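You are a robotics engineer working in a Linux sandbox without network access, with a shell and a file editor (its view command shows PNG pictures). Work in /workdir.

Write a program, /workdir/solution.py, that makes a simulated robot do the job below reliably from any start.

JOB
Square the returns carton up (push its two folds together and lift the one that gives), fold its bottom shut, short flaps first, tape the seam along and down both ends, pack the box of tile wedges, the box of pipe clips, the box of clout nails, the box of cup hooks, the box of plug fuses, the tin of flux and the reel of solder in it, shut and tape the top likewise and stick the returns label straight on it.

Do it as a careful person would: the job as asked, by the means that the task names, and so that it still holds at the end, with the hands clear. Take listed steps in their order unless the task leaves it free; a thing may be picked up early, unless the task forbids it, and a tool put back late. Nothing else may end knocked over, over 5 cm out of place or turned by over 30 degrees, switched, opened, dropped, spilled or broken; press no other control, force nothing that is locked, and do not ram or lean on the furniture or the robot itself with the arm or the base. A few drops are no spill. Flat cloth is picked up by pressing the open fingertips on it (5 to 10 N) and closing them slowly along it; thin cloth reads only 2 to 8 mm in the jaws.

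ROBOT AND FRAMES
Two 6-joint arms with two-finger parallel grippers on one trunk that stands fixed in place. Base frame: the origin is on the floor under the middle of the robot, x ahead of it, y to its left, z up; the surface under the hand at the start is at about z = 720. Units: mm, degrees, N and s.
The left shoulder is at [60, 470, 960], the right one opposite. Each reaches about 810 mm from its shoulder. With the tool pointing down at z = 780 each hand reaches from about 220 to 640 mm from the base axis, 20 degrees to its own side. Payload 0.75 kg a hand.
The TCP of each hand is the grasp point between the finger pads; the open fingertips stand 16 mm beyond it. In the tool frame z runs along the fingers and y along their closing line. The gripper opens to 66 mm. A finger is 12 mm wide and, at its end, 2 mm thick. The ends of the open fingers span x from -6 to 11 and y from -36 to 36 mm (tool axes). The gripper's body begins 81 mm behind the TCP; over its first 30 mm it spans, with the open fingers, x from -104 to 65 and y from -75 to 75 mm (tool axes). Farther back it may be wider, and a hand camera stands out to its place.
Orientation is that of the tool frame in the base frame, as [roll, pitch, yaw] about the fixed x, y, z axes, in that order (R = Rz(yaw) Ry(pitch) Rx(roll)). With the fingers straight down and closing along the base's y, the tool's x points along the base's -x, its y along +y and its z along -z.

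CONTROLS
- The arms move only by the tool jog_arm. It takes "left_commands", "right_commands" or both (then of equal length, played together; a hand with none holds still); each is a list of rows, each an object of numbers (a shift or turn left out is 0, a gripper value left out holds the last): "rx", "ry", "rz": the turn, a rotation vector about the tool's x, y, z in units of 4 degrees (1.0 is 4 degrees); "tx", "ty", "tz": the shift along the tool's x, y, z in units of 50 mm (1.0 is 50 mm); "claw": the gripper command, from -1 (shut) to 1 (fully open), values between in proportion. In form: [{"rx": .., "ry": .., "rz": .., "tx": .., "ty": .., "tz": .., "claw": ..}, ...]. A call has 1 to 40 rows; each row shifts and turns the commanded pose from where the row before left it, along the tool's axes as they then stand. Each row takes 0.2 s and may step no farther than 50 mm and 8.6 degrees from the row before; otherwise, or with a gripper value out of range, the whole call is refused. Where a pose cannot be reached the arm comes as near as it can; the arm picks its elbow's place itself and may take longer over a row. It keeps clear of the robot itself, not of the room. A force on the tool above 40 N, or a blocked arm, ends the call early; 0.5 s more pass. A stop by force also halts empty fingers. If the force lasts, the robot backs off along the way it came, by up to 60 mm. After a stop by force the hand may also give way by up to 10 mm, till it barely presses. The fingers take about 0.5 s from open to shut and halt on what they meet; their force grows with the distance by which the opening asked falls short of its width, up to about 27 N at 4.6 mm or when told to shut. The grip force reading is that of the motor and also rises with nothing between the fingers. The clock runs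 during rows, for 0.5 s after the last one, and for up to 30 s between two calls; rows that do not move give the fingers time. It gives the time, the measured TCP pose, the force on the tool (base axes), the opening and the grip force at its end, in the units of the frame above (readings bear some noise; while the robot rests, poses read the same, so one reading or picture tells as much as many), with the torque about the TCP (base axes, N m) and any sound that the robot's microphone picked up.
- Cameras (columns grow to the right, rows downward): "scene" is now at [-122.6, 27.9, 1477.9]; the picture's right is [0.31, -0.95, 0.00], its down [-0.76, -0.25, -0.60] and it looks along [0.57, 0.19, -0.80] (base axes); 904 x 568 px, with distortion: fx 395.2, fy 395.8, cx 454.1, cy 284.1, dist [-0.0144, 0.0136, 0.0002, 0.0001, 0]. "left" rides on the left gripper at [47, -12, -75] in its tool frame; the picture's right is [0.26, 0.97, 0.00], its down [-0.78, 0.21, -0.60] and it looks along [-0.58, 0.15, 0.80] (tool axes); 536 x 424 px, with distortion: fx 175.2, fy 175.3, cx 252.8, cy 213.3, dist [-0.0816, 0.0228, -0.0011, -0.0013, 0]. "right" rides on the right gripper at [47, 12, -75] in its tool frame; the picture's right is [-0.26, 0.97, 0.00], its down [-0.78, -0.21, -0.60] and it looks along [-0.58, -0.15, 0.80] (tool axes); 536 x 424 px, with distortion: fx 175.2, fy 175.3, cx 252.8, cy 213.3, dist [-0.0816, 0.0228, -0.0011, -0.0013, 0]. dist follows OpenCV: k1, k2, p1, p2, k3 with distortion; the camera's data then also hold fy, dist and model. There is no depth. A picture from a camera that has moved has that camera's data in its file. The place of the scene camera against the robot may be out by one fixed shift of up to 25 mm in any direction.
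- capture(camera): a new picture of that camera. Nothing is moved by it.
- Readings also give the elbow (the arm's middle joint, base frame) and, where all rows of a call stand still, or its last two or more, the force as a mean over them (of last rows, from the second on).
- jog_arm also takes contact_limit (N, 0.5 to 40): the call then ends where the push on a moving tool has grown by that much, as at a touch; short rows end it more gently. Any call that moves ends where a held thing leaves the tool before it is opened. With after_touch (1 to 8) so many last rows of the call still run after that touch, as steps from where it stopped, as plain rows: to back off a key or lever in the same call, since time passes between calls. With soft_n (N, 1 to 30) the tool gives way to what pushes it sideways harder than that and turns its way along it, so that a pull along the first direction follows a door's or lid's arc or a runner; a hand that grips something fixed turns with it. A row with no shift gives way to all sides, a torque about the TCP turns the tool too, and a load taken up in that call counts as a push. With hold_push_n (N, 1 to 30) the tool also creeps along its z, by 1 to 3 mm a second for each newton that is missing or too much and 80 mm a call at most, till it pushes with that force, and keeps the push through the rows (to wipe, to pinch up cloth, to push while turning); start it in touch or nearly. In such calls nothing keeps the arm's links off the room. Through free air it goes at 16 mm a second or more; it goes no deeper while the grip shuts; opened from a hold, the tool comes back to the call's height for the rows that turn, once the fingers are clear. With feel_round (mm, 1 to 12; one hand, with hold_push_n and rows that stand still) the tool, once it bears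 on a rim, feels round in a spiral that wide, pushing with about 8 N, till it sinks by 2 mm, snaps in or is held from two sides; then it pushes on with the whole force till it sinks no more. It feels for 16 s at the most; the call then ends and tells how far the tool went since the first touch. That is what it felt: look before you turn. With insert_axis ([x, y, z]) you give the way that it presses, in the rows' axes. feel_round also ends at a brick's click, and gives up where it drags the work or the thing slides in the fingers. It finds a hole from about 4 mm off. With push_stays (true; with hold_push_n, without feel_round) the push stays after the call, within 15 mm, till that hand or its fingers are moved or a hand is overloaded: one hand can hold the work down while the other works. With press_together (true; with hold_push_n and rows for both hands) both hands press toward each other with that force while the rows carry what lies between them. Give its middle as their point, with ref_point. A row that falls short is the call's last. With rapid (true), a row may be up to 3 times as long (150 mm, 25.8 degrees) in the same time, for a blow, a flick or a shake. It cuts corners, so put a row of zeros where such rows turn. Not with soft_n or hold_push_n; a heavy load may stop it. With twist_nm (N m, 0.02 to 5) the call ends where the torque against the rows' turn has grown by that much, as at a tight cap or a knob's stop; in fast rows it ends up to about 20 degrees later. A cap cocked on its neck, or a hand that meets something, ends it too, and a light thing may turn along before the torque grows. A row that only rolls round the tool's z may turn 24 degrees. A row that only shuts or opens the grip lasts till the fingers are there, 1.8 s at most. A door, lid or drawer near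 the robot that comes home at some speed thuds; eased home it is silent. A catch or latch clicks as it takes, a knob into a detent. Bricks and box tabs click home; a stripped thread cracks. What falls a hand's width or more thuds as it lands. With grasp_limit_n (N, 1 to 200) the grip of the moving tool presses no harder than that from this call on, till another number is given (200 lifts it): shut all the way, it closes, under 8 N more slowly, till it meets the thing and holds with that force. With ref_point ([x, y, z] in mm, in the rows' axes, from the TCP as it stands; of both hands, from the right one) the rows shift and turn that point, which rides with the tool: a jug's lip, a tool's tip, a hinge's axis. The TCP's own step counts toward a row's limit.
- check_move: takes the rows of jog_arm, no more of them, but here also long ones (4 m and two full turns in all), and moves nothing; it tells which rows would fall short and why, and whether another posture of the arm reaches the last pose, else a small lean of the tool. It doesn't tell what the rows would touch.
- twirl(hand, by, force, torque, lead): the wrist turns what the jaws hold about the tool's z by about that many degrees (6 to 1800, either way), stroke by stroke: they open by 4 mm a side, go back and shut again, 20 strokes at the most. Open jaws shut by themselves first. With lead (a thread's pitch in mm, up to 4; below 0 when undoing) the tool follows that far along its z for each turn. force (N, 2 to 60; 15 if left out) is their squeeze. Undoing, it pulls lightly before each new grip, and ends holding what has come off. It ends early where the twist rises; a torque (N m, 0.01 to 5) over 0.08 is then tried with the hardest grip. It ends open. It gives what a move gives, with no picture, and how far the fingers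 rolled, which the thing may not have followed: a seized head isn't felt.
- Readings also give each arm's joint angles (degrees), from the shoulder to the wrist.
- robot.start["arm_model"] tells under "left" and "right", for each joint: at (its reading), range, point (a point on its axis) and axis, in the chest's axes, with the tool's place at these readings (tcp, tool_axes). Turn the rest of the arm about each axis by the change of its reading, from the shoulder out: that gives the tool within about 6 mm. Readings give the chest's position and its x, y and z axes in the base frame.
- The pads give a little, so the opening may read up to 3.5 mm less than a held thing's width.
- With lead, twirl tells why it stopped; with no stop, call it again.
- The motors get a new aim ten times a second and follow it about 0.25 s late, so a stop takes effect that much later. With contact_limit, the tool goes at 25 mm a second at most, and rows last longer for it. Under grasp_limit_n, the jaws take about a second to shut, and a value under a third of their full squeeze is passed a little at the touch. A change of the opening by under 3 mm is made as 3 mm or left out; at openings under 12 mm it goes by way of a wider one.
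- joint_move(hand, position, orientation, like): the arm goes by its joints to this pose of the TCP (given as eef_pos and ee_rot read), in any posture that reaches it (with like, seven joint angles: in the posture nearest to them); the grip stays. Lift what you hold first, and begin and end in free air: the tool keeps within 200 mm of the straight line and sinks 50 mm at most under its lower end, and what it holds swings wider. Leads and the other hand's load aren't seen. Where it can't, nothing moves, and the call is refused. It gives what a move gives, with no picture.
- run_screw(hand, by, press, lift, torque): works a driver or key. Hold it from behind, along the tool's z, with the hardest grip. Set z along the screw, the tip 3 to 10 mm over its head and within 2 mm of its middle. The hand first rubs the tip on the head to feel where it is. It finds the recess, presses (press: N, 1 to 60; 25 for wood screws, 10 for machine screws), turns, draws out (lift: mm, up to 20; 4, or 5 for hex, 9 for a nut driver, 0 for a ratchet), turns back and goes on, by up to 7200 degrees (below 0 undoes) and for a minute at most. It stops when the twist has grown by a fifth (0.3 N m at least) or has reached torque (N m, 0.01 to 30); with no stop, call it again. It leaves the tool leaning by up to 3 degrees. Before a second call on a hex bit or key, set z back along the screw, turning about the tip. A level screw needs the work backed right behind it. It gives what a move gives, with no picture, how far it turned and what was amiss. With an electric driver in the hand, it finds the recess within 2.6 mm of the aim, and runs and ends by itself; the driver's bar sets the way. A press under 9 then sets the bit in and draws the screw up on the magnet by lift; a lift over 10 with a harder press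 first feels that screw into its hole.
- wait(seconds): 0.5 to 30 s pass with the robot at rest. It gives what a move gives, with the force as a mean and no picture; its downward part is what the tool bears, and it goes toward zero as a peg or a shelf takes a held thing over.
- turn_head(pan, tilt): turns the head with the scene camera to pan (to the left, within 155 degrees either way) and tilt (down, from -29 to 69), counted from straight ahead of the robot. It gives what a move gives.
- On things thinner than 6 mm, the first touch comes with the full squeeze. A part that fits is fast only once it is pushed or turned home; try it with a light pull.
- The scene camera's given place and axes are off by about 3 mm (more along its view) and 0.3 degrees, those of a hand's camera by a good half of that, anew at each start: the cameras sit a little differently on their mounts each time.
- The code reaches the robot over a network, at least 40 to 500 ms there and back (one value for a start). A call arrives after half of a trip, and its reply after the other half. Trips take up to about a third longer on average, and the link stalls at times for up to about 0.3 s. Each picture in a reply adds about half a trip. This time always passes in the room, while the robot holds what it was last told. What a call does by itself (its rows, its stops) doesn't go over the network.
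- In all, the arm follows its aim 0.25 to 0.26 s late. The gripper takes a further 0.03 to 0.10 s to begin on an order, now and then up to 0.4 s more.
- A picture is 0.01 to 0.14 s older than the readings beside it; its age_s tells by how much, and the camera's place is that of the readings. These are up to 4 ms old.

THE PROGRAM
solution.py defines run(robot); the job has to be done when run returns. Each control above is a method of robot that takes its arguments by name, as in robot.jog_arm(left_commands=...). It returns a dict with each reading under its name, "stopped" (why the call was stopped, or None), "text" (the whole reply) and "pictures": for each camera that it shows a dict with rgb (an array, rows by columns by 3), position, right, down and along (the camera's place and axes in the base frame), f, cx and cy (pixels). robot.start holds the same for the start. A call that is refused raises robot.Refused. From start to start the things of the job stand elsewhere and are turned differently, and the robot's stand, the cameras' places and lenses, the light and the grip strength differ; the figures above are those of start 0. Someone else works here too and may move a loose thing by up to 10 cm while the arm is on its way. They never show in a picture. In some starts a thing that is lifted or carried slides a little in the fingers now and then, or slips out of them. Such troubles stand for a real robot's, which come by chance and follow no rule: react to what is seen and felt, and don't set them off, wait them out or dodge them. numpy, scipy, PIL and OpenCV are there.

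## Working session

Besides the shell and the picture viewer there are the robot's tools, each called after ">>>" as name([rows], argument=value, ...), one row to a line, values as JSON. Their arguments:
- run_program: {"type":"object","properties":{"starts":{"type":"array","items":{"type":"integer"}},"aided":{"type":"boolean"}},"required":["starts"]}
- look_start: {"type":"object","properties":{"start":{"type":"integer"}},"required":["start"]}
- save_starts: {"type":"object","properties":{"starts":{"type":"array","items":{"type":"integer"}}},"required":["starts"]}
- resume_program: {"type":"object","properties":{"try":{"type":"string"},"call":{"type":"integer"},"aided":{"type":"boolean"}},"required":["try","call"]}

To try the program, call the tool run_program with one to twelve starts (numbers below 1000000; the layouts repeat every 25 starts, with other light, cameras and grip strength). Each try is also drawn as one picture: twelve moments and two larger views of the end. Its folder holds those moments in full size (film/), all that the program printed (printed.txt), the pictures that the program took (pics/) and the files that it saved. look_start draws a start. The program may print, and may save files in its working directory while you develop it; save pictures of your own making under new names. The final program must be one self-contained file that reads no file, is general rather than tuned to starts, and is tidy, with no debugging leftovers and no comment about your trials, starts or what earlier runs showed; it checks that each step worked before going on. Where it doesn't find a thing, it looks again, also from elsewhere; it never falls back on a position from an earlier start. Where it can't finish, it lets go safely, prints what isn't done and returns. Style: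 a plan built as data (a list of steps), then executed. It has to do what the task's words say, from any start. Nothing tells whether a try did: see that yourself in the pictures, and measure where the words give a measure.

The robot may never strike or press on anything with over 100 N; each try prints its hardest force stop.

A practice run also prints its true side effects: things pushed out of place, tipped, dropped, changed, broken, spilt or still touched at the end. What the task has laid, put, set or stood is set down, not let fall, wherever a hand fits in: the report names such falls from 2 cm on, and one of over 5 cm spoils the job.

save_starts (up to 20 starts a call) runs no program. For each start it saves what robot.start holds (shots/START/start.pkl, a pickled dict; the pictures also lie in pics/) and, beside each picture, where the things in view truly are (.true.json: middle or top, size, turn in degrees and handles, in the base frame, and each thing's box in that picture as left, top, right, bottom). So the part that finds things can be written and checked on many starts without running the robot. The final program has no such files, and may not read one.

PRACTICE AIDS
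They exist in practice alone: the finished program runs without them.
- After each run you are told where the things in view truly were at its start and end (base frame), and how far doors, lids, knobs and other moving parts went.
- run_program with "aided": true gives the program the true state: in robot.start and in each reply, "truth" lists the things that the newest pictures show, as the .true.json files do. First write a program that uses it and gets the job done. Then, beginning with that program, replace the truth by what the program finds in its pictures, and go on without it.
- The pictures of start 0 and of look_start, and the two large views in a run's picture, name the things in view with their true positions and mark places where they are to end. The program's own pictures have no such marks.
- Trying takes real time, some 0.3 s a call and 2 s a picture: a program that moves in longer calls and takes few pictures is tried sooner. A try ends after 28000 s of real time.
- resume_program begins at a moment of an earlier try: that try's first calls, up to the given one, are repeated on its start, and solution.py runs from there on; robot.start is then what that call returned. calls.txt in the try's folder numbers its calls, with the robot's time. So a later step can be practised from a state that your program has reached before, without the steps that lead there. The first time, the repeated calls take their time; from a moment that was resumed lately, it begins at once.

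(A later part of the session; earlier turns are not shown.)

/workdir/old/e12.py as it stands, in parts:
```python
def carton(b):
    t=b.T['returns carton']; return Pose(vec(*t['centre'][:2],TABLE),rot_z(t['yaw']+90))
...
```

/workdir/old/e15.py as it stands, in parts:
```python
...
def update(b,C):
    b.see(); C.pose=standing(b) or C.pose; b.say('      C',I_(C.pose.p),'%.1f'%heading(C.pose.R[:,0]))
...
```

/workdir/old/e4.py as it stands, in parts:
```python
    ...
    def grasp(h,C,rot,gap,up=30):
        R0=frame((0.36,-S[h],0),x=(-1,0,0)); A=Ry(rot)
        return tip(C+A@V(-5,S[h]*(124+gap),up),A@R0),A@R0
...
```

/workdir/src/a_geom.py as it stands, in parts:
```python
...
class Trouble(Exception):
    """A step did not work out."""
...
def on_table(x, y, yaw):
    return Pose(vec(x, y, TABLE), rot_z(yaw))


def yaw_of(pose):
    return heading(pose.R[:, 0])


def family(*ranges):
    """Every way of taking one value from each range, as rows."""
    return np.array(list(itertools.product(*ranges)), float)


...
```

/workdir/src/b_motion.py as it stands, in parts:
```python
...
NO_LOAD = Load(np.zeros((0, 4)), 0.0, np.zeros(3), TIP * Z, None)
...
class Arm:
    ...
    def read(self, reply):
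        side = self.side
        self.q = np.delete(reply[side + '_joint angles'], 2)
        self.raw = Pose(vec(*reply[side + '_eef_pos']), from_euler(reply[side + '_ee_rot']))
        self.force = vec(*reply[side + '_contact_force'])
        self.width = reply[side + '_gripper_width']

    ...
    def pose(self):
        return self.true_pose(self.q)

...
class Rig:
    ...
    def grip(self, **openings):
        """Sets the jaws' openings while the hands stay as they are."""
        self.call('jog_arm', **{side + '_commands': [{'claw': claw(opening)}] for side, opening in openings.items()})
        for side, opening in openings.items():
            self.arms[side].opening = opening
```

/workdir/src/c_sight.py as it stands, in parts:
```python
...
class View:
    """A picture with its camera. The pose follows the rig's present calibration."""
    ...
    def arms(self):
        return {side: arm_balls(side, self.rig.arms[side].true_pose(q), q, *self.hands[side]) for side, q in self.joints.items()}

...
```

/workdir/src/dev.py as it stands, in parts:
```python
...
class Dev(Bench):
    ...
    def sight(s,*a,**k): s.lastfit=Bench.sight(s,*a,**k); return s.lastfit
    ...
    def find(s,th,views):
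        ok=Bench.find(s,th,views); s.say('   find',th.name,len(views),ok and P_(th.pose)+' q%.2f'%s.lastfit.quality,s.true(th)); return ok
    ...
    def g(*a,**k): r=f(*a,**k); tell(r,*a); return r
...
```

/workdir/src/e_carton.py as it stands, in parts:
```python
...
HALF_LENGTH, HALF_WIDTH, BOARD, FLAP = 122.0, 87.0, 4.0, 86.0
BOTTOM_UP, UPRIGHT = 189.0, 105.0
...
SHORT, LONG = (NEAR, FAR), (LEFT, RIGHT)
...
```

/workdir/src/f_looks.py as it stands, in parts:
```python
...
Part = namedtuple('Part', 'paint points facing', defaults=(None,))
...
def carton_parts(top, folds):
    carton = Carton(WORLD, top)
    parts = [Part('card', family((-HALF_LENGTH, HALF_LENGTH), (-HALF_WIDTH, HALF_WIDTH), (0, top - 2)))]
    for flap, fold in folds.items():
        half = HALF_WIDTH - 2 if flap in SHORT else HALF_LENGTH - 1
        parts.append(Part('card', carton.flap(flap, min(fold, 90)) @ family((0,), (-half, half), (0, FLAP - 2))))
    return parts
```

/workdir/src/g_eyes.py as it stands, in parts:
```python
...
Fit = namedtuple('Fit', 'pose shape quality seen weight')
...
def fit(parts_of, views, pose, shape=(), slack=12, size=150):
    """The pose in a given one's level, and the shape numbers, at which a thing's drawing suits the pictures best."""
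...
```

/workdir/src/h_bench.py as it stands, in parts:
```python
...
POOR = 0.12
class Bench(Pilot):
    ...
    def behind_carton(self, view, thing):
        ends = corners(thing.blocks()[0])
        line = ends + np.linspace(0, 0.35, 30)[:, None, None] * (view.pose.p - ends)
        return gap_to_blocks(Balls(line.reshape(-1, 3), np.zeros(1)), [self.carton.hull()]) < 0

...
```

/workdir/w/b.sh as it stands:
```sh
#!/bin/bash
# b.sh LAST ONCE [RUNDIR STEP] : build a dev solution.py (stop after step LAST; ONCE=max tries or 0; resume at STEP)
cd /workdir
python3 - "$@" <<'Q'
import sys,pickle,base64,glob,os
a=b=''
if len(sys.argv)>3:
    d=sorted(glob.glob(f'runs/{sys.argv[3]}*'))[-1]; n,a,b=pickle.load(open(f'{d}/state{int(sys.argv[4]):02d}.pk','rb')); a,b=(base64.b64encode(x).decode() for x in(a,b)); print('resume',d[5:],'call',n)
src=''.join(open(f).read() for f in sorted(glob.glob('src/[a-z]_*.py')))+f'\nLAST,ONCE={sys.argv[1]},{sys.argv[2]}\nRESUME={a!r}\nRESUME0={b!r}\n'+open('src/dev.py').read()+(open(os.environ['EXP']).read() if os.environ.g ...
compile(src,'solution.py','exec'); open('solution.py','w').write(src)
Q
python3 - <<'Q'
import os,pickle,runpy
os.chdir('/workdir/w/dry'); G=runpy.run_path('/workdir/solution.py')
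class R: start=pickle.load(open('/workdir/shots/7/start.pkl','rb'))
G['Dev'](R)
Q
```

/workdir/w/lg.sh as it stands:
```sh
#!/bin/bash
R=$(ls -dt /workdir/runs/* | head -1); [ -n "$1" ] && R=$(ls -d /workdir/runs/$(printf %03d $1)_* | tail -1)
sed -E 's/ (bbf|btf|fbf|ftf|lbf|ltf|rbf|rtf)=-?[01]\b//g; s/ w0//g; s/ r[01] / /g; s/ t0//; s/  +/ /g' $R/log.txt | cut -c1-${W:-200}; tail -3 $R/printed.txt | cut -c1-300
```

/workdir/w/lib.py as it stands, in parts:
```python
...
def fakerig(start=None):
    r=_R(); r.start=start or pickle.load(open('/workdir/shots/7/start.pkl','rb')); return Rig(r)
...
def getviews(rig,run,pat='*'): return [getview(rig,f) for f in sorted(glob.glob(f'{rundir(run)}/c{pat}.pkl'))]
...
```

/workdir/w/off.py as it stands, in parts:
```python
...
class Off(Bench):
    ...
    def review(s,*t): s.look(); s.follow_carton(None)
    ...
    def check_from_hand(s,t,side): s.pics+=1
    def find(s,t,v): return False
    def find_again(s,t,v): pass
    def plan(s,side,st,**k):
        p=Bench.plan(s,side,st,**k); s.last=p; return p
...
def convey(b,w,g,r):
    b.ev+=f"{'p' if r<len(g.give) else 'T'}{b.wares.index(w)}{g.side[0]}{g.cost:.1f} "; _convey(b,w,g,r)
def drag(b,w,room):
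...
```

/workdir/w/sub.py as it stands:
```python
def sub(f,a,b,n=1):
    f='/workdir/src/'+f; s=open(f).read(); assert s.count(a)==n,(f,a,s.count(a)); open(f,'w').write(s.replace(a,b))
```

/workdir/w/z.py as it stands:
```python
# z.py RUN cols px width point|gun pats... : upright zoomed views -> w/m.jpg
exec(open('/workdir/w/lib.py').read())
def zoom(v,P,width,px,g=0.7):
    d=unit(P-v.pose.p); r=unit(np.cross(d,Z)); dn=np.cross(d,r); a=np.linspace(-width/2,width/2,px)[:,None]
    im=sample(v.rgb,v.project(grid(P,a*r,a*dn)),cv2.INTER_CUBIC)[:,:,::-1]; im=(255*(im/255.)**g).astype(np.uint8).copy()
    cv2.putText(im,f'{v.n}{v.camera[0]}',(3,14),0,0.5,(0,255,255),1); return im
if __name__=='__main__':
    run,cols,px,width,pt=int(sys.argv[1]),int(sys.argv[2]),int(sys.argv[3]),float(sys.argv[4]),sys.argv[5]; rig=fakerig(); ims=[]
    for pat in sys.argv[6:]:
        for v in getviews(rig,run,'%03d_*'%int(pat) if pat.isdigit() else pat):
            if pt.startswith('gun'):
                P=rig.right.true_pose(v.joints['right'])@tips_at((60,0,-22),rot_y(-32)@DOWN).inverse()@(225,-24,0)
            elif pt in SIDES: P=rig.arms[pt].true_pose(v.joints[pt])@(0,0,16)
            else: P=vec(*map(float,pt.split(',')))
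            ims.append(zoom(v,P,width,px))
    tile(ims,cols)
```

```bash
cd /workdir; cat src/i_wares.py
```

```text
# ---------------------------------------------------------------- handling the wares

LEANS = range(-10, 46, 5)
PLUMB = frame(-Z, x=X)
FLOOR = 2 * BOARD
Grasp = namedtuple('Grasp', 'cost side take give')
Slot = namedtuple('Slot', 'enter x y z')
Held = namedtuple('Held', 'thing tool home width')


def ground(box, margin):
    """Balls that cover the table under a block and a margin round it."""
    ticks = [np.linspace(-half, half, 2 + int(half / 12)) for half in box.half]
    points = np.unique(np.round((box.pose @ family(*ticks))[:, :2] / 12), axis=0) * 12
    return Balls(np.column_stack([points, np.full(len(points), TABLE + 18)]), np.full(len(points), margin + 6.0))


def room_of(bench, *paths):
    """The room near the table that the arms take on some paths."""
    centres, radii = joined(*(bench.swept(path.side, path.knots) for path in paths))
    low = centres[:, 2] - radii < TABLE + 50
    return Balls(centres[low], radii[low] + 8)


def lies_in(room, ware, pose=None):
    return len(room.radii) > 0 and gap_to_blocks(room, ware.blocks(pose)) < 0


def table_stations(ware, pose, blocks):
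    """The way down to a ware on the table, for each lean of the hand and each way of turning it."""
    leans, yaws = family(LEANS, range(0, 360, 15 if ware.round else 180)).T
    R = np.array([pose.R @ rot_z(yaw) @ rot_y(lean) @ PLUMB for lean, yaw in zip(leans, yaws)])
    return [Station(tips_at(pose @ (0, 0, ware.grip + up), R), ware.opening, NO_PUSH, blocks, (), np.abs(leans) / 100)
            for up in (90, 45, 20, 0)]


def slot_stations(ware, carton, slot):
    """The way down into a slot of the carton, along it and a little up again."""
    leans, tilts, yaws = family(LEANS, range(-24, 25, 4), range(-20, 21, 10) if ware.round else (-4, 0, 4)).T
    R = np.array([carton.pose.R @ rot_z(yaw) @ rot_x(tilt) @ rot_y(lean) @ PLUMB for lean, tilt, yaw in zip(leans, tilts, yaws)])
    tilts = np.radians(np.abs(tilts))
    grip = (ware.grip * np.cos(tilts) + ware.size[1] / 2 * np.sin(tilts))[:, None] * Z
    way = [(slot.enter, z) for z in (205, 150, 100, slot.z + 30, slot.z + 5)] + [(slot.x, slot.z + up) for up in (4, 0, 28)]
    return [Station(tips_at(carton.pose @ (x, slot.y, z) + grip, R), ware.size[1] + 6, NO_PUSH, carton.blocks(), (),
                    tilts + np.abs(yaws) / 100) for x, z in way]


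def free_slots(bench, ware):
    """Where a ware may go: two rows of two boxes, pushed to the far end, and on them the small box and the round things.

    That leaves the near end free for bending its flap in."""
    number, before = bench.wares.index(ware), [w for w in bench.wares if w.slot]
    rows = [row for row in (1, -1) if number not in (1, 3, 6) or not bench.wares[number - 1].slot
            or bench.wares[number - 1].slot.y * row < 0]
    if number < 4:
        return [Slot(*((-45, -55), (32, 9))[number // 2], 38 * row, FLOOR) for row in rows]
    below = {row: [w.size[2] for w in before[:4] if w.slot.y * row > 0] or [34, 32] for row in rows}
    if number == 4:
        return [Slot(-40, -55, 32 * row, FLOOR + below[row][0]) for row in rows]
    return [Slot(0, 0, 32 * row, FLOOR + below[row][-1] + 2) for row in rows]


class Choices:
    """Stations with their cost for one hand, by the hand's lean."""

    def __init__(self, bench, side, stations):
        self.side, self.stations = side, stations
        self.rates = bench.rate(side, stations).reshape(len(LEANS), -1)
        self.best = self.rates.min(1)

    def at(self, lean):
        return picked(self.stations, [lean * self.rates.shape[1] + self.rates[lean].argmin()])

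    def to(self, give):
        """The best grasp that serves both these stations and others."""
        lean = (self.best + give.best).argmin()
        return Grasp(self.best[lean] + give.best[lean], self.side, self.at(lean), give.at(lean))


class Packing:
    """The ways of putting a ware into the carton from places on the table."""

    def __init__(self, bench, ware, carton):
        self.bench, self.ware, self.blocks = bench, ware, bench.things(ware) + [carton.body(FLAP)]
        self.gives = [(slot, Choices(bench, side, slot_stations(ware, carton, slot)))
                      for side in SIDES for slot in free_slots(bench, ware)]

    def takes(self, pose):
        return {side: Choices(self.bench, side, table_stations(self.ware, pose, self.blocks)) for side in SIDES}

    def best(self, pose):
        """The best grasp from a pose, and its slot."""
        takes = self.takes(pose)
        return min(((takes[give.side].to(give), slot) for slot, give in self.gives), key=lambda pair: pair[0].cost)


def parking_places(bench, ware, side, room):
    """Poses on the known table that are clear of some room and of other things, the handiest first."""
    spots = family(*(np.arange(a + 28, b - 27, 18) for a, b in zip(bench.low, bench.high)), (TABLE + 18,))
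    out = np.linalg.norm(spots[:, :2] - SHOULDER[side][:2], axis=1)
    spots, out = spots[out < 700], out[out < 700]
    poses, outline = [], family((-1, 0, 1), (-1, 1), (0,)) * (ware.size / 2 - 10)
    for turn in (0,) if ware.round else (0, 30, -30, 60, -60, 90):
        R = np.array([rot_z(heading(spot - SHOULDER[side]) + turn) for spot in spots])
        balls = Balls(spots[:, None] + outline @ R.swapaxes(1, 2), np.full(len(outline), 10.0))
        gap = gap_to_blocks(balls, [*bench.obstacles(ware), block(WORLD, (0, -900, 0), (200, 900, 900))])
        inside = (distance.cdist(balls.centres.reshape(-1, 3), room.centres) < room.radii + 12).any(1)
        free = (gap > 24) & ~inside.reshape(len(spots), -1).any(1)
        worth = np.abs(out - 420) / 3 - np.minimum(gap, 40) + abs(turn) / 3 - spots[:, 1] * SIGN[side] / 8
        poses += [(w, Pose(spot - 18 * Z, axes)) for w, spot, axes in zip(worth[free], spots[free], R[free])]
    return [pose for _, pose in sorted(poses, key=lambda pair: pair[0])]


def park(bench, ware, packing, room):
    """Moves a ware out of some room, to a place from which it can be packed. Tells whether there was a way."""
    blocks, found = bench.obstacles(ware), []
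    for side in SIDES:
        take = Choices(bench, side, table_stations(ware, ware.pose, blocks))
        if take.best.min() == math.inf:
            continue
        places = parking_places(bench, ware, side, room)
        for pose in places[:20] + places[20::max(1, len(places) // 40)]:
            grasp = take.to(Choices(bench, side, table_stations(ware, pose, blocks)))
            cost = grasp.cost < math.inf and grasp.cost + packing.best(pose)[0].cost
            if cost and cost < math.inf:
                found.append((cost + 0.05 * len(found), grasp, pose))
            if len(found) >= 6:
                break
        if found:
            _, grasp, pose = min(found, key=lambda row: row[0])
            convey(bench, ware, grasp, len(grasp.give))
            ware.pose = pose
            bench.review()
            return True
    return False


def drag(bench, ware, room):
    """Draws a ware that is too far off to be gripped nearer, with the fingertips pressed on it. Tells whether it could."""
    plans, radius = [], norm(ware.size[:2]) / 2 - 5
    for side in SIDES:
        out = norm((ware.pose.p - SHOULDER[side])[:2])
        for bearing, length in family(range(0, 360, 15), range(30, 151, 20)):
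            shift = length * rot_z(bearing)[:, 0]
            left_over = norm((ware.pose.p + shift - SHOULDER[side])[:2])
            lane = ware.pose @ (0, 0, 18) + np.linspace(0.2, 1, 9)[:, None] * shift
            lane = Balls(lane, np.full(len(lane), radius))
            if 560 < out < 760 and left_over < out - 25 and gap_to_blocks(lane, bench.fixtures() + [bench.carton.hull()]) > 0:
                blockers = [w for w in bench.loose(ware) if lies_in(lane, w)]
                cost = max(left_over, 580) + length / 5 + 150 * len(blockers) + 40 * lies_in(room, ware, ware.pose.shifted(shift))
                plans.append((cost, side, shift, lane, blockers))
    for _, side, shift, lane, blockers in sorted(plans, key=lambda row: row[0])[:12]:
        R = np.array([rot_z(heading(SHOULDER[side] - ware.pose.p) + yaw) @ rot_y(lean) @ PLUMB @ rot_z(roll)
                      for yaw, lean, roll in family(range(-30, 31, 15), range(10, 61, 10), (0, 90, 270))])
        spot, press = ware.pose @ (0, 0, ware.size[2]) - 8 * unit(shift), 2 * unit(shift) - 5 * Z
        way = [(50 * Z, NO_PUSH), (15 * Z, NO_PUSH), (3 * Z, -5 * Z), (3 * Z + shift / 2, press), (3 * Z + shift, press),
               (15 * Z + shift, NO_PUSH), (50 * Z + shift, NO_PUSH)]
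        blocks = bench.obstacles(ware)
        try:
            path = bench.plan(side, [Station(tips_at(spot + d, R), SHUT, push, blocks) for d, push in way])
        except OutOfReach:
            continue
        if blockers:
            return clear(bench, joined(room, lane), blockers)
        bench.rest(other(side))
        bench.reach_for(path)
        bench.follow(7, **{side: path.knots[1:]})
        ware.pose = ware.pose.shifted(shift)
        bench.review()
        return True
    return False


def clear(bench, room, wares):
    """Moves some wares to places outside some room. Tells whether it moved any."""
    upright = isinstance(bench.carton, Carton) and bench.carton.top == UPRIGHT
    site = bench.carton if upright else Carton(work_sites(bench)[1], UPRIGHT)
    room = joined(room, bench.reserved)
    for means in (lambda w: park(bench, w, Packing(bench, w, site), room), lambda w: drag(bench, w, room)):
        if any(means(ware) for ware in wares):
            return True
    return False


def make_room(bench, room, also=lambda ware: False):
    """Clears some room of wares, and moves those that a further test names."""
    for _ in range(16):
        wares = [ware for ware in bench.loose() if lies_in(room, ware) or also(ware)]
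        if not wares:
            return
        if not clear(bench, room, wares):
            break
    if any(lies_in(room, ware) for ware in wares):
        raise Trouble('a ware cannot be moved out of the way')


def with_room(bench, planner):
    """The paths that a planner finds among given blocks. Wares that leave it none are moved first."""
    try:
        return planner(bench.things())
    except OutOfReach:
        make_room(bench, room_of(bench, *planner(bench.fixtures())))
        return planner(bench.things())


def convey(bench, ware, grasp, release):
    """Picks a ware up, takes it along a grasp's stations and lets go at the one of that number."""
    side, arm, before = grasp.side, bench.arms[grasp.side], ware.pose
    bench.rest(other(side))
    bench.reach_for(bench.plan(side, grasp.take))
    bench.check_from_hand(ware, side)
    if ware.round:
        ware.pose = Pose(ware.pose.p, before.R)
    change = ware.pose @ before.inverse()
    down = bench.plan(side, [s._replace(poses=change @ s.poses, avoid=()) for s in grasp.take], stay=True).knots
    bench.follow(12, **{side: down})
    bench.grip(**{side: SHUT})
    if not -9 < arm.width - ware.size[1] < 4:
        raise Trouble(f'the grip has missed the {ware.name}')
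    outline = ware.pose @ (family((-1, 0, 1), (-1, 1), (0, 2)) * (ware.size / 2 - 10) + 10 * Z)
    arm.load = Load(np.column_stack([arm.goal.local(outline), np.full(len(outline), 12)]), 1.5, TIP * Z, TIP * Z, None)
    arm.held, ware.pose = Held(ware, arm.goal, ware.pose, arm.width), None
    bench.follow(12, **{side: slack(down[-2::-1])})
    knots = slack(bench.plan(side, grasp.give, load=NO_LOAD).knots)
    bench.travel(side, knots[0].q, bench.obstacles())
    bench.follow(10, **{side: knots[1:release]})
    miss = arm.pose.p - arm.goal.p
    if arm.width < ware.size[1] - 9 or norm(miss) > 16:
        raise Trouble(f'the {ware.name} has not got to its place')
    arm.load, arm.held = NO_LOAD, None
    bench.grip(**{side: ware.size[1] + 8})
    bench.follow(14, **{side: knots[release:] + knots[2::-1]})


def pack(bench, number):
    ware = bench.wares[number]
    bench.review(*(w for w in bench.wares if w.slot is None))
    for _ in range(5):
        packing = Packing(bench, ware, bench.carton)
        grasp, slot = packing.best(ware.pose)
        if grasp.cost < 6:
            break
        if park(bench, ware, packing, bench.reserved) or grasp.cost == math.inf and free_up(bench, ware):
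            continue
        break
    if grasp.cost == math.inf:
        raise Trouble(f'no hand can bring the {ware.name} into the carton')
    convey(bench, ware, grasp, len(grasp.give) - 1)
    ware.slot = slot


def free_up(bench, ware):
    """Makes a ware easier to take, by moving its neighbours away or else drawing it nearer. Tells whether it could."""
    for side in SIDES:
        try:
            path = bench.plan(side, table_stations(ware, ware.pose, bench.fixtures() + [bench.carton.hull()]), beside=[None])
        except OutOfReach:
            continue
        room = room_of(bench, path)
        if clear(bench, room, [w for w in bench.loose(ware) if lies_in(room, w)]):
            return True
    return drag(bench, ware, bench.reserved)


def check_packed(bench, number):
    ware = bench.wares[number]
    view = bench.review()
    if bench.find(ware, [view]):
        ware.slot = None
        raise Trouble(f'the {ware.name} lies outside the carton')


def put_back(bench, side):
    """Sets what a hand holds down where it belongs."""
    arm = bench.arms[side]
    thing, tool, home, width = arm.held
    opening = min(width + 28, OPEN)
    way = [Station(stack([tool.shifted(up * Z)]), None) for up in (80, 30, 10, 0)]
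    path = bench.plan(side, [station._replace(opening=SHUT) for station in way])
    bench.reach_for(path)
    bench.tread([path], 1, None, 6)
    arm.load, arm.held, thing.pose = NO_LOAD, None, home
    bench.move(**{side: tool})
    bench.grip(**{side: opening})
    bench.move(10, **{side: tool.ahead(-15).shifted(65 * Z)})
```

```bash
cd /workdir; cat src/f_looks.py src/g_eyes.py; python3 w/z.py 72 2 600 420 351,-29,800 200 266
```

```text
# ---------------------------------------------------------------- what things look like

# A paint is a hue (log red and log blue over green), and ranges of its strength and of its log brightness,
# all against the colour of the table.
Paint = namedtuple('Paint', 'red blue weakest strongest darkest lightest')
PAINTS = {
    'table': Paint(0, 0, 0, 0, -0.55, 0.15),
    'card': Paint(0.2, -0.29, 0.7, 2.6, -2.4, 0.1), 'tape': Paint(0.4, -0.62, 0.3, 1.3, -1.8, 0.3),
    'yellow': Paint(0.18, -1, 0.5, 1.4, -1.6, 0), 'blue': Paint(-0.54, 0.52, 0.45, 1.6, -1.9, 0),
    'orange': Paint(0.62, -0.55, 0.6, 1.5, -1.7, 0), 'green': Paint(-0.6, -0.2, 0.4, 1.6, -1.9, 0),
    'purple': Paint(0.23, 0.55, 0.45, 1.5, -2, 0), 'red': Paint(1, -0.03, 0.3, 1.4, -1.8, 0.2)}
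Part = namedtuple('Part', 'paint points facing', defaults=(None,))


def drum(x, y, radius, zs):
    return np.array([[x + radius * c, y + radius * s, z] for c, s in map(cos_sin, range(0, 360, 20)) for z in zs])


def corners(box):
    return box.pose @ (family((-1, 1), (-1, 1), (-1, 1)) * box.half)


def plate(length, width, z):
    return family((-length / 2, length / 2), (-width / 2, width / 2), (z,))


def box_parts(size, paint):
    """A small box: coloured ends, printed sides and a white top with a dark band along it."""
    length, width, top = size
    ends = (-length / 2, length / 2)
    return [Part(paint, family(ends, (-width / 2, width / 2), (0, top))),
            *(Part('dim', family(ends, (s * width / 2,), (0, top)), s * Y) for s in (1, -1)),
            Part(None, plate(length, width, top), Z), Part('pale', plate(length - 4, width - 4, top), Z),
            Part(None, plate(length, 0.52 * width, top), Z), Part('dim', plate(length, 0.4 * width, top), Z)]


def tin_parts(size, paint):
    radius, top = size[0] / 2, size[2]
    return [Part(paint, drum(0, 0, radius, (0, top - 6))), Part(None, drum(0, 0, radius, (top - 6, top))),
            Part(paint, plate(33, 17, top), Z)]


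def reel_parts(size, paint):
    radius, top = size[0] / 2, size[2]
    return [Part(paint, drum(0, 0, radius, (0, 2))), Part(None, drum(0, 0, radius - 3, (2, top - 2))),
            Part(paint, drum(0, 0, radius, (top - 2, top))), Part(None, plate(40, 16, top))]


def amid_table(parts):
    """A thing's parts with a strip of bare table round them."""
    outline = cv2.convexHull(np.concatenate([part.points for part in parts])[:, :2].astype(np.float32))[:, 0]
    feet = np.pad(outline, ((0, 0), (0, 1)))[:, None]
    return [Part(paint, (feet + drum(0, 0, reach, (0,))[::2]).reshape(-1, 3)) for paint, reach in (('table', 22), (None, 9))] + parts


# The gun lies on its side; its axes start on the table under the handle, with x toward the nose.
GUN_LIFT = 29.0
GUN_PARTS = [Part('red', family((-58, 68), (-11, 11), (14, 44))), Part('dim', drum(235, -34, 11, (4, 54))),
             Part('tape', drum(131, 25, 54, (4, 54))), Part(None, drum(131, 25, 53, (54,))),
             Part('red', drum(131, 25, 37, (55,)))]
# The label's axes start under its middle, with x toward the feeder that it stands out from.
LABEL_LIFT = 75.0
LABEL_PARTS = [Part('dark', family((-25, 83), (-59, 59), (0, LABEL_LIFT - 1))), Part('pale', plate(114, 76, LABEL_LIFT), Z),
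               Part(None, plate(100, 64, LABEL_LIFT), Z)]


def tube_parts(angle):
    """The carton lying open-ended on its front wall, with its side walls raised by an angle toward -y."""
    c, s = cos_sin(abs(angle))
    ring = np.array([(120, 2), (-120, 2), (-120 - 170 * c - 2 * s, 6 + 170 * s), (120 - 170 * c + 2 * s, 6 + 170 * s)])
    return [Part('card', np.array([(x, y, z + dz) for x in (-reach, reach) for y, z in (ring[i - 1], ring[i]) for dz in (-2, 2)]))
            for i, reach in enumerate((133, 137, 133, 137))]


def carton_parts(top, folds):
    carton = Carton(WORLD, top)
    parts = [Part('card', family((-HALF_LENGTH, HALF_LENGTH), (-HALF_WIDTH, HALF_WIDTH), (0, top - 2)))]
    for flap, fold in folds.items():
        half = HALF_WIDTH - 2 if flap in SHORT else HALF_LENGTH - 1
        parts.append(Part('card', carton.flap(flap, min(fold, 90)) @ family((0,), (-half, half), (0, FLAP - 2))))
    return parts


# ---------------------------------------------------------------- finding things

TABLE_GRID = grid(vec(300, -420, TABLE), np.arange(0, 750, 8)[:, None] * Y, np.arange(0, 380, 8)[:, None] * X)


def table_colour(views):
    colours = np.concatenate([sample(view.rgb, view.project(TABLE_GRID)).reshape(-1, 3) for view in views]).astype(float)
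    grey = colours[colours.max(1) < 1.4 * colours.min(1)]
    return np.median(grey[grey[:, 1] > 0.55 * np.percentile(grey[:, 1], 90)], 0)


def unhidden(view):
    """Which pixels of a picture show neither the arms nor the robot's slab."""
    height, width = view.rgb.shape[:2]
    ground = view.on_level(np.mgrid[2:width:4, 2:height:4].T, SLAB.pose.p[2] + SLAB.half[2])
    free = (ground[..., 0] > SLAB.pose.p[0] + SLAB.half[0] + 4) | (view.pose.p[0] > 175)
    free = cv2.resize(free.astype(np.uint8), (width, height), interpolation=cv2.INTER_NEAREST)
    for side, (centres, radii) in view.arms.items():
        local = view.pose.local(centres)
        sizes = view.matrix[0, 0] * (radii + 4) * np.linalg.norm(local, axis=1) / np.maximum(local[:, 2], 1) ** 2
        some = slice(2 * len(FINGER) if side == view.camera else None)
        for pixel, size in zip(view.project(centres)[some], sizes[some]):
            if pixel[0] > -999 and size < 200:
                cv2.circle(free, pixel.round().astype(int).tolist(), round(size), 0, -1)
    if view.camera in SIDES:
        free[int(0.8 * height):] = 0
    return free


class Samples:
    """The colours that a picture shows at some points."""

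    def __init__(self, view, points):
        if view.free is None:
            view.free = unhidden(view)
        pixels = view.project(points)
        self.seen = sample(view.free, pixels, cv2.INTER_NEAREST).astype(np.float32)
        red, green, blue = np.moveaxis(np.log((sample(view.rgb, pixels) + np.float32(4)) / np.float32(view.white + 4)), -1, 0)
        self.red, self.blue, self.light = red - green, blue - green, (red + green + blue) / 3

    def likeness(self, name):
        paint = PAINTS[name]
        strength = (self.red * paint.red + self.blue * paint.blue) / (paint.red ** 2 + paint.blue ** 2 + 1e-9)
        strength = np.clip(strength, paint.weakest, paint.strongest)
        spread = 0.07 + 0.15 * np.hypot(self.red, self.blue) + 0.04 * np.maximum(-self.light, 0)
        off = np.hypot(self.red - strength * paint.red, self.blue - strength * paint.blue) / spread
        shade = (self.light - np.clip(self.light, paint.darkest, paint.lightest)) / 0.2
        return np.exp(-off ** 2 - shade ** 2)

    def evidence(self, name):
        """From 1 where the paint shows to -1 where something else does; 0 where nothing can be told."""
        if name is None:
            return 0 * self.seen
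        if name in PAINTS:
            return self.seen * (2 * self.likeness(name) - 1)
        shade = (-0.2 - self.light) / 0.45 * (-1 if name == 'pale' else 1)
        if name == 'dark':
            shade = np.minimum(shade, 3.5 - 10 * np.hypot(self.red, self.blue))
        return self.seen * np.clip(shade, -1, 1)


class Patch:
    """A picture redrawn as seen straight toward a spot, to hold drawings of a thing against."""

    def __init__(self, view, centre, radius, size):
        self.pose = Pose(view.pose.p, frame(centre - view.pose.p, x=view.pose.R[:, 0] + 0.01))
        span = min(radius / norm(centre - view.pose.p), 1.4)
        ticks = np.linspace(-span, span, size)[:, None] * 100
        self.samples = Samples(view, grid(self.pose @ (100 * Z), ticks * self.pose.R[:, 0], ticks * self.pose.R[:, 1]))
        self.size, self.scale = size, (size - 1) / 2 / span
        self.names, self.maps = [None], self.samples.evidence(None).reshape(1, -1)

    def draw(self, parts, pose):
        canvas, eye = np.zeros((self.size, self.size), np.uint8), pose.local(self.pose.p)
        local = (self.pose.inverse() @ pose) @ np.concatenate([part.points for part in parts])
        pixels = (16 * (self.scale * local[:, :2] / np.maximum(local[:, 2:], 10) + (self.size - 1) / 2)).astype(np.int32)
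        for paint, points, facing in parts:
            outline, pixels = pixels[:len(points)], pixels[len(points):]
            if paint not in self.names:
                self.names.append(paint)
                self.maps = np.vstack([self.maps, self.samples.evidence(paint).ravel()])
            if facing is None or (eye - points[0]) @ facing > 0:
                cv2.fillConvexPoly(canvas, cv2.convexHull(outline), self.names.index(paint), shift=4)
        return canvas.ravel()

    def judge(self, parts, pose):
        """The evidence for a drawing, and how many of its pixels are in view, paint by paint."""
        canvas = self.draw(parts, pose)
        inside = np.flatnonzero(canvas)
        paints = canvas[inside]
        return np.array([np.bincount(paints, weights, len(self.names))[1:]
                         for weights in (self.maps[paints, inside], self.samples.seen.ravel()[inside], None)])


Fit = namedtuple('Fit', 'pose shape quality seen weight')


def patches_for(parts, views, pose, slack, size):
    """Patches that take in a thing, and the thing's radius."""
    points = pose @ np.concatenate([part.points for part in parts])
    centre = (points.min(0) + points.max(0)) / 2
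    radius = np.linalg.norm(points - centre, axis=1).max()
    return [Patch(view, centre, 1.1 * radius + 2 * slack, size) for view in views], radius


def verdict(patches, parts, pose, shape=()):
    """How well a drawing's worst paint suits some patches; a paint that hardly shows counts for little."""
    evidence, seen, total = np.array([patch.judge(parts, pose) for patch in patches]).swapaxes(0, 1)
    doubt = 0.04 * seen.sum() + 1
    quality = (evidence.sum(0) + doubt / 2) / (seen.sum(0) + doubt)
    return Fit(pose, tuple(shape), quality.min(), (seen.sum(1) / (total.sum(1) + 1)).max(),
               evidence.sum(1) @ [patch.scale ** -2 for patch in patches])


def fit(parts_of, views, pose, shape=(), slack=12, size=150):
    """The pose in a given one's level, and the shape numbers, at which a thing's drawing suits the pictures best."""
    patches, radius = patches_for(parts_of(*shape), views, pose, slack, size)

    def misfit(x):
        return -sum(patch.judge(parts_of(*x[3:]), pose @ slid(*x[:3]))[0].sum() for patch in patches)

    x = vec(0, 0, 0, *shape)
    for step in (slack, slack / 3):
        simplex = x + step * np.vstack([0 * x, np.diag([1, 1, 60 / radius] + [0.5] * len(shape))])
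        x = optimize.minimize(misfit, x, method='Nelder-Mead', options={'initial_simplex': simplex, 'xatol': 0.25, 'fatol': 1e9}).x
    return verdict(patches, parts_of(*x[3:]), pose @ slid(*x[:3]), x[3:])


def top_view(parts):
    """Spots of a thing as seen from above, and of the table round it: paint, x, y and height."""
    tops = [(part, cv2.convexHull(part.points[:, :2].astype(np.float32))) for part in parts
            if part.facing is None or part.facing[2] > 0]
    points = np.concatenate([part.points for part in parts])[:, :2]
    low, high = points.min(0), points.max(0)
    pitch = math.sqrt(np.prod(high - low) / 70)
    spots = []
    for x, y in itertools.product(*(np.linspace(a - 1.5 * pitch, b + 1.5 * pitch, round((b - a) / pitch) + 4)
                                    for a, b in zip(low, high))):
        depths = [cv2.pointPolygonTest(hull, (x, y), True) for _, hull in tops]
        over = [part for (part, _), depth in zip(tops, depths) if depth >= 0]
        if over and over[-1].paint:
            spots.append((over[-1].paint, x, y, over[-1].points[:, 2].max()))
        elif not over and -2 * pitch < max(depths) < -0.9 * pitch:
            spots.append(('table', x, y, 0))
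    return spots


def search(parts, views, low, high, yaws, count):
    """The poses between two corners of the table at which a thing's top fits the pictures best."""
    spots, cell = top_view(parts), 4
    border = math.ceil(max(math.hypot(x, y) for _, x, y, _ in spots) / cell)
    rows, columns = (math.ceil((b - a) / cell) for a, b in zip(low, high))
    plane = grid(vec(*low, TABLE), cell * np.arange(-border, columns + border)[:, None] * Y,
                 cell * np.arange(-border, rows + border)[:, None] * X)
    maps = {}
    for height in {spot[3] for spot in spots}:
        samples = [Samples(view, plane + height * Z) for view in views]
        for paint in {spot[0] for spot in spots if spot[3] == height}:
            mean = sum(s.evidence(paint) for s in samples) / (0.5 + sum(s.seen for s in samples))
            maps[paint, height] = cv2.blur(mean, (2, 2)) * (0.25 if paint == 'table' else 1)
    scores = np.zeros((len(yaws), rows, columns), np.float32)
    for score, yaw in zip(scores, yaws):
        for paint, x, y, height in spots:
            i, j = border + np.round(rot_z(yaw)[:2, :2] @ (x, y) / cell).astype(int)
            score += maps[paint, height][i:i + rows, j:j + columns]
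    best = scores.max(0)
    peaks = sorted(np.argwhere(best == ndimage.maximum_filter(best, 9)).tolist(), key=lambda at: -best[at[0], at[1]])
    return [on_table(low[0] + cell * i, low[1] + cell * j, yaws[scores[:, i, j].argmax()]) for i, j in peaks[:count]]


def best_views(views, point, count):
    """The pictures that show a point most closely."""
    def detail(view):
        around = point + family((-25, 25), (-25, 25), (0,))
        steep = -unit(point - view.pose.p)[2]
        return Samples(view, around).seen.mean() ** 2 * steep * view.matrix[0, 0] / norm(point - view.pose.p)

    return sorted(views, key=detail)[-count:]
(600, 1200, 3)
```

View /workdir/w/m.jpg

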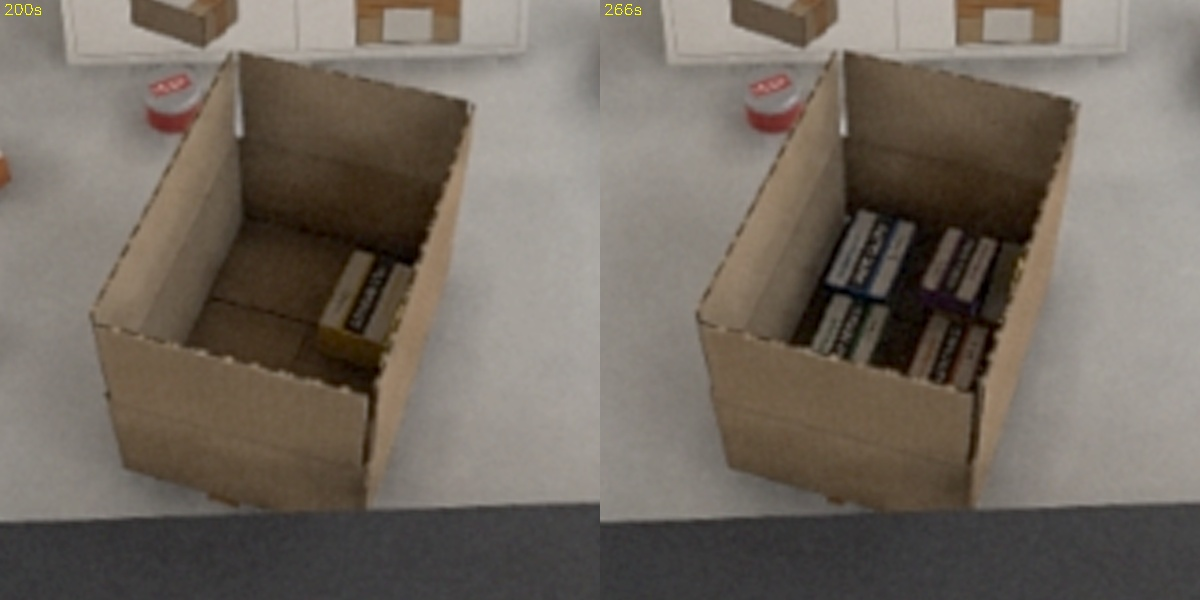

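```bash
cd /workdir; export OMP_NUM_THREADS=1 OPENBLAS_NUM_THREADS=1; python3 - <<'E'
exec(open('/workdir/w/sub.py').read())
sub('f_looks.py',"""(0, FLAP - 2))))
    return parts
""","""(0, FLAP - 2))))
    return parts + [Part(None, family((-100, 100), (-68, 68), (25, top)))] * (top == UPRIGHT)
""")
sub('f_looks.py',"def carton_parts(top, folds):\n","def carton_parts(top, folds):\n    \"\"\"The standing carton. What it holds, and its label, are left undrawn.\"\"\"\n")
sub('i_wares.py','''    ware = bench.wares[number]
    view = bench.review()
    if bench.find(ware, [view]):
        ware.slot = None
        raise Trouble(f'the {ware.name} lies outside the carton')
''','''    """The ware was felt in the jaws down to its slot. It must also have left its place on the table."""
    ware = bench.wares[number]
    seen = bench.sight(ware, [bench.review()])
    if seen.seen > 0.6 and seen.quality > 2 * POOR and not bench.behind_carton(bench.review(), ware):
        ware.slot = None
        raise Trouble(f'the {ware.name} still lies on the table')
''')
sub('i_wares.py','''    seen = bench.sight(ware, [bench.review()])
    if seen.seen > 0.6 and seen.quality > 2 * POOR and not bench.behind_carton(bench.review(), ware):''','''    view = bench.review()
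    seen = bench.sight(ware, [view])
    if seen.seen > 0.6 and seen.quality > 3 * POOR and not bench.behind_carton(view, ware):''')
sub('i_wares.py','''    arm.load, arm.held = NO_LOAD, None
    bench.grip(**{side: ware.size[1] + 8})''','''    arm.load, arm.held, ware.pose = NO_LOAD, None, arm.held.home
    bench.grip(**{side: ware.size[1] + 8})''')
E
cat w/lib.py; cat > w/t12.py <<'E'
exec(open('/workdir/w/lib.py').read())
rig=fakerig()
for n in(187,200,213,251,266):
    v=getviews(rig,72,'%03d_*'%n)[0]
    for d in((0,0,0),(12,-10,4)):
        f=fit(lambda:carton_parts(UPRIGHT,dict.fromkeys(SHORT+LONG,0)),[v],on_table(351+d[0],-29+d[1],160+d[2]),size=260); print(n,np.round(f.pose.p[:2],1),round(yaw_of(f.pose),1),round(f.quality,2),end=' | ')
    print()
E
python3 w/t12.py
```

```text
import glob,pickle,sys,os
for f in sorted(glob.glob('/workdir/src/[a-z]_*.py')): exec(compile(open(f).read(),f,'exec'))
np.set_printoptions(linewidth=200,suppress=True,precision=2)
def rundir(run): return run if isinstance(run,str) else sorted(glob.glob(f'/workdir/runs/{int(run):03d}_*'))[-1]
def recs(run):
    f=open(rundir(run)+'/rec.pk','rb')
    while True:
        try: yield pickle.load(f)
        except EOFError: return
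class _R: pass
def fakerig(start=None):
    r=_R(); r.start=start or pickle.load(open('/workdir/shots/7/start.pkl','rb')); return Rig(r)
def getview(rig,f):
    x=pickle.load(open(f,'rb'))
    for a in rig.arms.values(): a.read(x['read'])
    if 'cal' in x and not getattr(rig,'own',0): rig.left.zero,rig.left.base,rig.left.mount,rig.right.zero,rig.right.base,rig.right.mount,rig.head_shift,rig.head_mount=x['cal']
    v=View(rig,f[:-4].split('_')[-1],x['pic']); v.truth={t['name']:t for t in x['truth'] or []}; v.n=int(os.path.basename(f)[1:].split('_')[0]); v.read=x['read']; return v
def getviews(rig,run,pat='*'): return [getview(rig,f) for f in sorted(glob.glob(f'{rundir(run)}/c{pat}.pkl'))]
def tile(ims,cols,f='/workdir/w/m.jpg'):
    H=max(i.shape[0] for i in ims); W=max(i.shape[1] for i in ims); ims=[cv2.copyMakeBorder(i,0,H-i.shape[0],0,W-i.shape[1],0) for i in ims]
    while len(ims)%cols: ims.append(ims[0]*0)
    im=np.vstack([np.hstack(ims[i:i+cols]) for i in range(0,len(ims),cols)]); cv2.imwrite(f,im); print(im.shape)Traceback (most recent call last):
  File "/workdir/w/t12.py", line 6, in <module>
    f=fit(lambda:carton_parts(UPRIGHT,dict.fromkeys(SHORT+LONG,0)),[v],on_table(351+d[0],-29+d[1],160+d[2]),size=260); print(n,np.round(f.pose.p[:2],1),round(yaw_of(f.pose),1),round(f.quality,2),end=' | ')
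  File "/workdir/src/g_eyes.py", line 119, in fit
    patches, radius = patches_for(parts_of(*shape), views, pose, slack, size)
                      ~~~~~~~~~~~^^^^^^^^^^^^^^^^^^^^^^^^^^^^^^^^^^^^^^^^^^^^
  File "/workdir/src/g_eyes.py", line 105, in patches_for
    return [Patch(view, centre, 1.1 * radius + 2 * slack, size) for view in views], radius
            ~~~~~^^^^^^^^^^^^^^^^^^^^^^^^^^^^^^^^^^^^^^^^^^^^^^
  File "/workdir/src/g_eyes.py", line 71, in __init__
    self.samples = Samples(view, grid(self.pose @ (100 * Z), ticks * self.pose.R[:, 0], ticks * self.pose.R[:, 1]))
                   ~~~~~~~^^^^^^^^^^^^^^^^^^^^^^^^^^^^^^^^^^^^^^^^^^^^^^^^^^^^^^^^^^^^^^^^^^^^^^^^^^^^^^^^^^^^^^^^^
  File "/workdir/src/g_eyes.py", line 40, in __init__
    red, green, blue = np.moveaxis(np.log((sample(view.rgb, pixels) + np.float32(4)) / np.float32(view.white + 4)), -1, 0)
                                                                                                  ^^^^^^^^^^
  File "/workdir/src/c_sight.py", line 31, in white
    return self.rig.whites[self.camera]
           ~~~~~~~~~~~~~~~^^^^^^^^^^^^^
KeyError: 'scene'
```

```bash
cd /workdir; export OMP_NUM_THREADS=1 OPENBLAS_NUM_THREADS=1; python3 - <<'E'
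exec(open('/workdir/w/sub.py').read())
sub('i_wares.py','''def convey(bench, ware, grasp, release):
    """Picks a ware up, takes it along a grasp's stations and lets go at the one of that number."""
    side, arm, before = grasp.side, bench.arms[grasp.side], ware.pose
''','''def convey(bench, ware, grasp, place):
    """Picks a ware up and sets it down in a Slot or at a pose on the table."""
    side, arm, before = grasp.side, bench.arms[grasp.side], ware.pose
    release = len(grasp.give) - isinstance(place, Slot)
''')
sub('i_wares.py','''    arm.load, arm.held, ware.pose = NO_LOAD, None, arm.held.home
''','''    ware.slot, ware.pose = (place, arm.held.home) if isinstance(place, Slot) else (None, place)
    arm.load, arm.held = NO_LOAD, None
''')
sub('i_wares.py','''            convey(bench, ware, grasp, len(grasp.give))
            ware.pose = pose
''','''            convey(bench, ware, grasp, pose)
''')
sub('i_wares.py','''    convey(bench, ware, grasp, len(grasp.give) - 1)
    ware.slot = slot
''','''    convey(bench, ware, grasp, slot)
''')
sub('i_wares.py','''    ware = bench.wares[number]
    bench.review(*(w for w in bench.wares if w.slot is None))
''','''    ware = bench.wares[number]
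    if ware.slot:
        return
    bench.review(*(w for w in bench.wares if w.slot is None))
''')
sub('../w/off.py',"'p' if r<len(g.give) else 'T'","'p' if isinstance(r,Slot) else 'T'")
sub('../w/lib.py',"    v=View(rig,f[:-4]","    rig.whites.update(x.get('whites',{}))\n    v=View(rig,f[:-4]")
sub('../w/off.py',"    def find(s,t,v): return False\n","    def find(s,t,v): return False\n    def sight(s,t,*a,**k): return Fit(t.pose,(),-1,1,1)\n")
E
python3 w/t12.py; w/b.sh 20 1 072 12
```

```text
187 [350.7 -26.2] 159.8 0.87 | 187 [350.2 -26.3] 160.0 0.87 | 
200 [350.3 -26.6] 160.0 0.86 | 200 [350.1 -26.5] 160.2 0.87 | 
213 [350.9 -29.4] 160.1 0.87 | 213 [351.9 -29.5] 160.1 0.87 | 
251 [350.9 -29.6] 160.1 0.87 | 251 [350.2 -29.9] 160.0 0.87 | 
266 [350.6 -29.8] 160.2 0.87 | 266 [350.2 -29.9] 159.9 0.86 | 
resume 072_start7 call 251
```

>>> resume_program(try="072_start7", call=251, aided=true)

```text
start 7: the program ran to its end; ended at 735 s after 5 calls; force stops 2, the hardest at 56 N; side effects: none; picture: runs/073_start7/film.png
truly, at the start (base frame, mm): returns carton middle [390.0, -75.0, 722.0], turned -90.0 degrees; box of tile wedges middle [391.0, 173.0, 738.0], turned -16.0 degrees; returns carton inside top [345.0, -75.0, 808.0], turned -90.0 degrees; box of pipe clips middle [247.0, 144.0, 737.0], turned -10.0 degrees; box of clout nails middle [556.0, 247.0, 736.0], turned 45.0 degrees; box of cup hooks middle [244.0, 295.0, 734.0], turned -54.0 degrees; box of plug fuses middle [572.0, -89.0, 731.0], turned -177.0 degrees; tin of flux middle [621.0, 72.0, 737.0], turned -66.0 degrees; reel of solder middle [452.0, 312.0, 734.0], turned -78.0 degrees; returns label middle [615.0, -395.0, 795.0], turned -90.0 degrees; returns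 carton front bottom flap middle [296.0, -75.0, 722.0], turned to 0.0 degrees (shut 90.0, open 0.0); returns carton left bottom flap middle [300.0, -40.0, 729.0], turned to 0.0 degrees (shut 90.0, open 0.0); returns carton left wall middle [390.0, -40.0, 729.0], turned to 2.0 degrees (shut 90.0, open 0.0); returns carton back bottom flap middle [296.0, -245.0, 732.0], turned to 0.0 degrees (shut 90.0, open 0.0); returns carton back wall middle [390.0, -245.0, 732.0], turned to 178.0 degrees (shut 90.0, open 0.0); returns carton left top flap middle [480.0, -40.0, 729.0], turned to 0.0 degrees (shut 90.0, open 0.0)
truly, at the end (base frame, mm): returns carton middle [322.0, -138.0, 856.0], turned 170.0 degrees; box of tile wedges middle [393.0, 181.0, 738.0], turned -16.0 degrees; returns carton inside top [307.0, -223.0, 901.0], turned 170.0 degrees; box of pipe clips middle [363.0, 275.0, 737.0], turned -34.0 degrees; box of clout nails middle [541.0, 239.0, 736.0], turned 47.0 degrees; box of cup hooks middle [244.0, 295.0, 734.0], turned -54.0 degrees; box of plug fuses middle [305.0, -460.0, 731.0], turned -178.0 degrees; tin of flux middle [610.0, 74.0, 737.0], turned -67.0 degrees; reel of solder middle [452.0, 312.0, 734.0], turned -78.0 degrees; returns label middle [615.0, -395.0, 795.0], turned -90.0 degrees; plate middle [780.0, 490.0, 831.0], turned 90.0 degrees; returns carton back wall middle [296.0, -309.0, 856.0], turned to 89.0 degrees (shut 90.0, open 0.0); label feeder middle [641.0, -395.0, 757.0], turned -90.0 degrees; returns carton back bottom flap middle [302.0, -275.0, 933.0], turned to 52.8 degrees (shut 90.0, open 0.0); returns carton left bottom flap middle [386.0, -238.0, 902.0], turned to 91.4 degrees (shut 90.0, open 0.0); returns carton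 left top flap middle [428.0, -245.0, 767.0], turned to 1.1 degrees (shut 90.0, open 0.0)
truly, parts that move: returns carton front bottom flap turns from 90 (shut) to 0 (open) degrees: 0 at the start, 0 to 90.3 on the way, 53.4 at the end; returns carton left bottom flap turns from 90 (shut) to 0 (open) degrees: 0 at the start, 0 to 91.9 on the way, 91.4 at the end; returns carton left wall turns from 90 (shut) to 0 (open) degrees: 2 at the start, 2 to 91.4 on the way, 91 at the end; returns carton back bottom flap turns from 90 (shut) to 0 (open) degrees: 0 at the start, 0 to 90.3 on the way, 52.8 at the end; returns carton back wall turns from 90 (shut) to 0 (open) degrees: 178 at the start, 89 to 178 on the way, 89 at the end; returns carton left top flap turns from 90 (shut) to 0 (open) degrees: 0 at the start, 0 to 1.1 on the way, 1.1 at the end; returns carton back top flap turns from 90 (shut) to 0 (open) degrees: 0.1 at the start, 0.1 to 1.7 on the way, 1.7 at the end; returns carton right bottom flap turns from 90 (shut) to 0 (open) degrees: 88.9 at the start, 88.6 to 90 on the way, 88.8 at the end
pack the box of plug fuses: no hand can bring the box of plug fuses into the carton
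FAILED at 12
```

```bash
cd /workdir; w/lg.sh | grep -v 'travel\|feel_t\|back_out\|grip [LR]' | head -150
```

```text
== 12 pack the box of plug fuses n=251 t=788 cpu=1
 [252s] C 322,-138,856 y170 t90 bbf=53 btf=2 bw=89 lw=91
 carton 351,-29,160 -> 346,-289,107 q0.94
!! pack the box of plug fuses: no hand can bring the box of plug fuses into the carton
!! FAILED at 12
pack the box of plug fuses: no hand can bring the box of plug fuses into the carton
FAILED at 12
```

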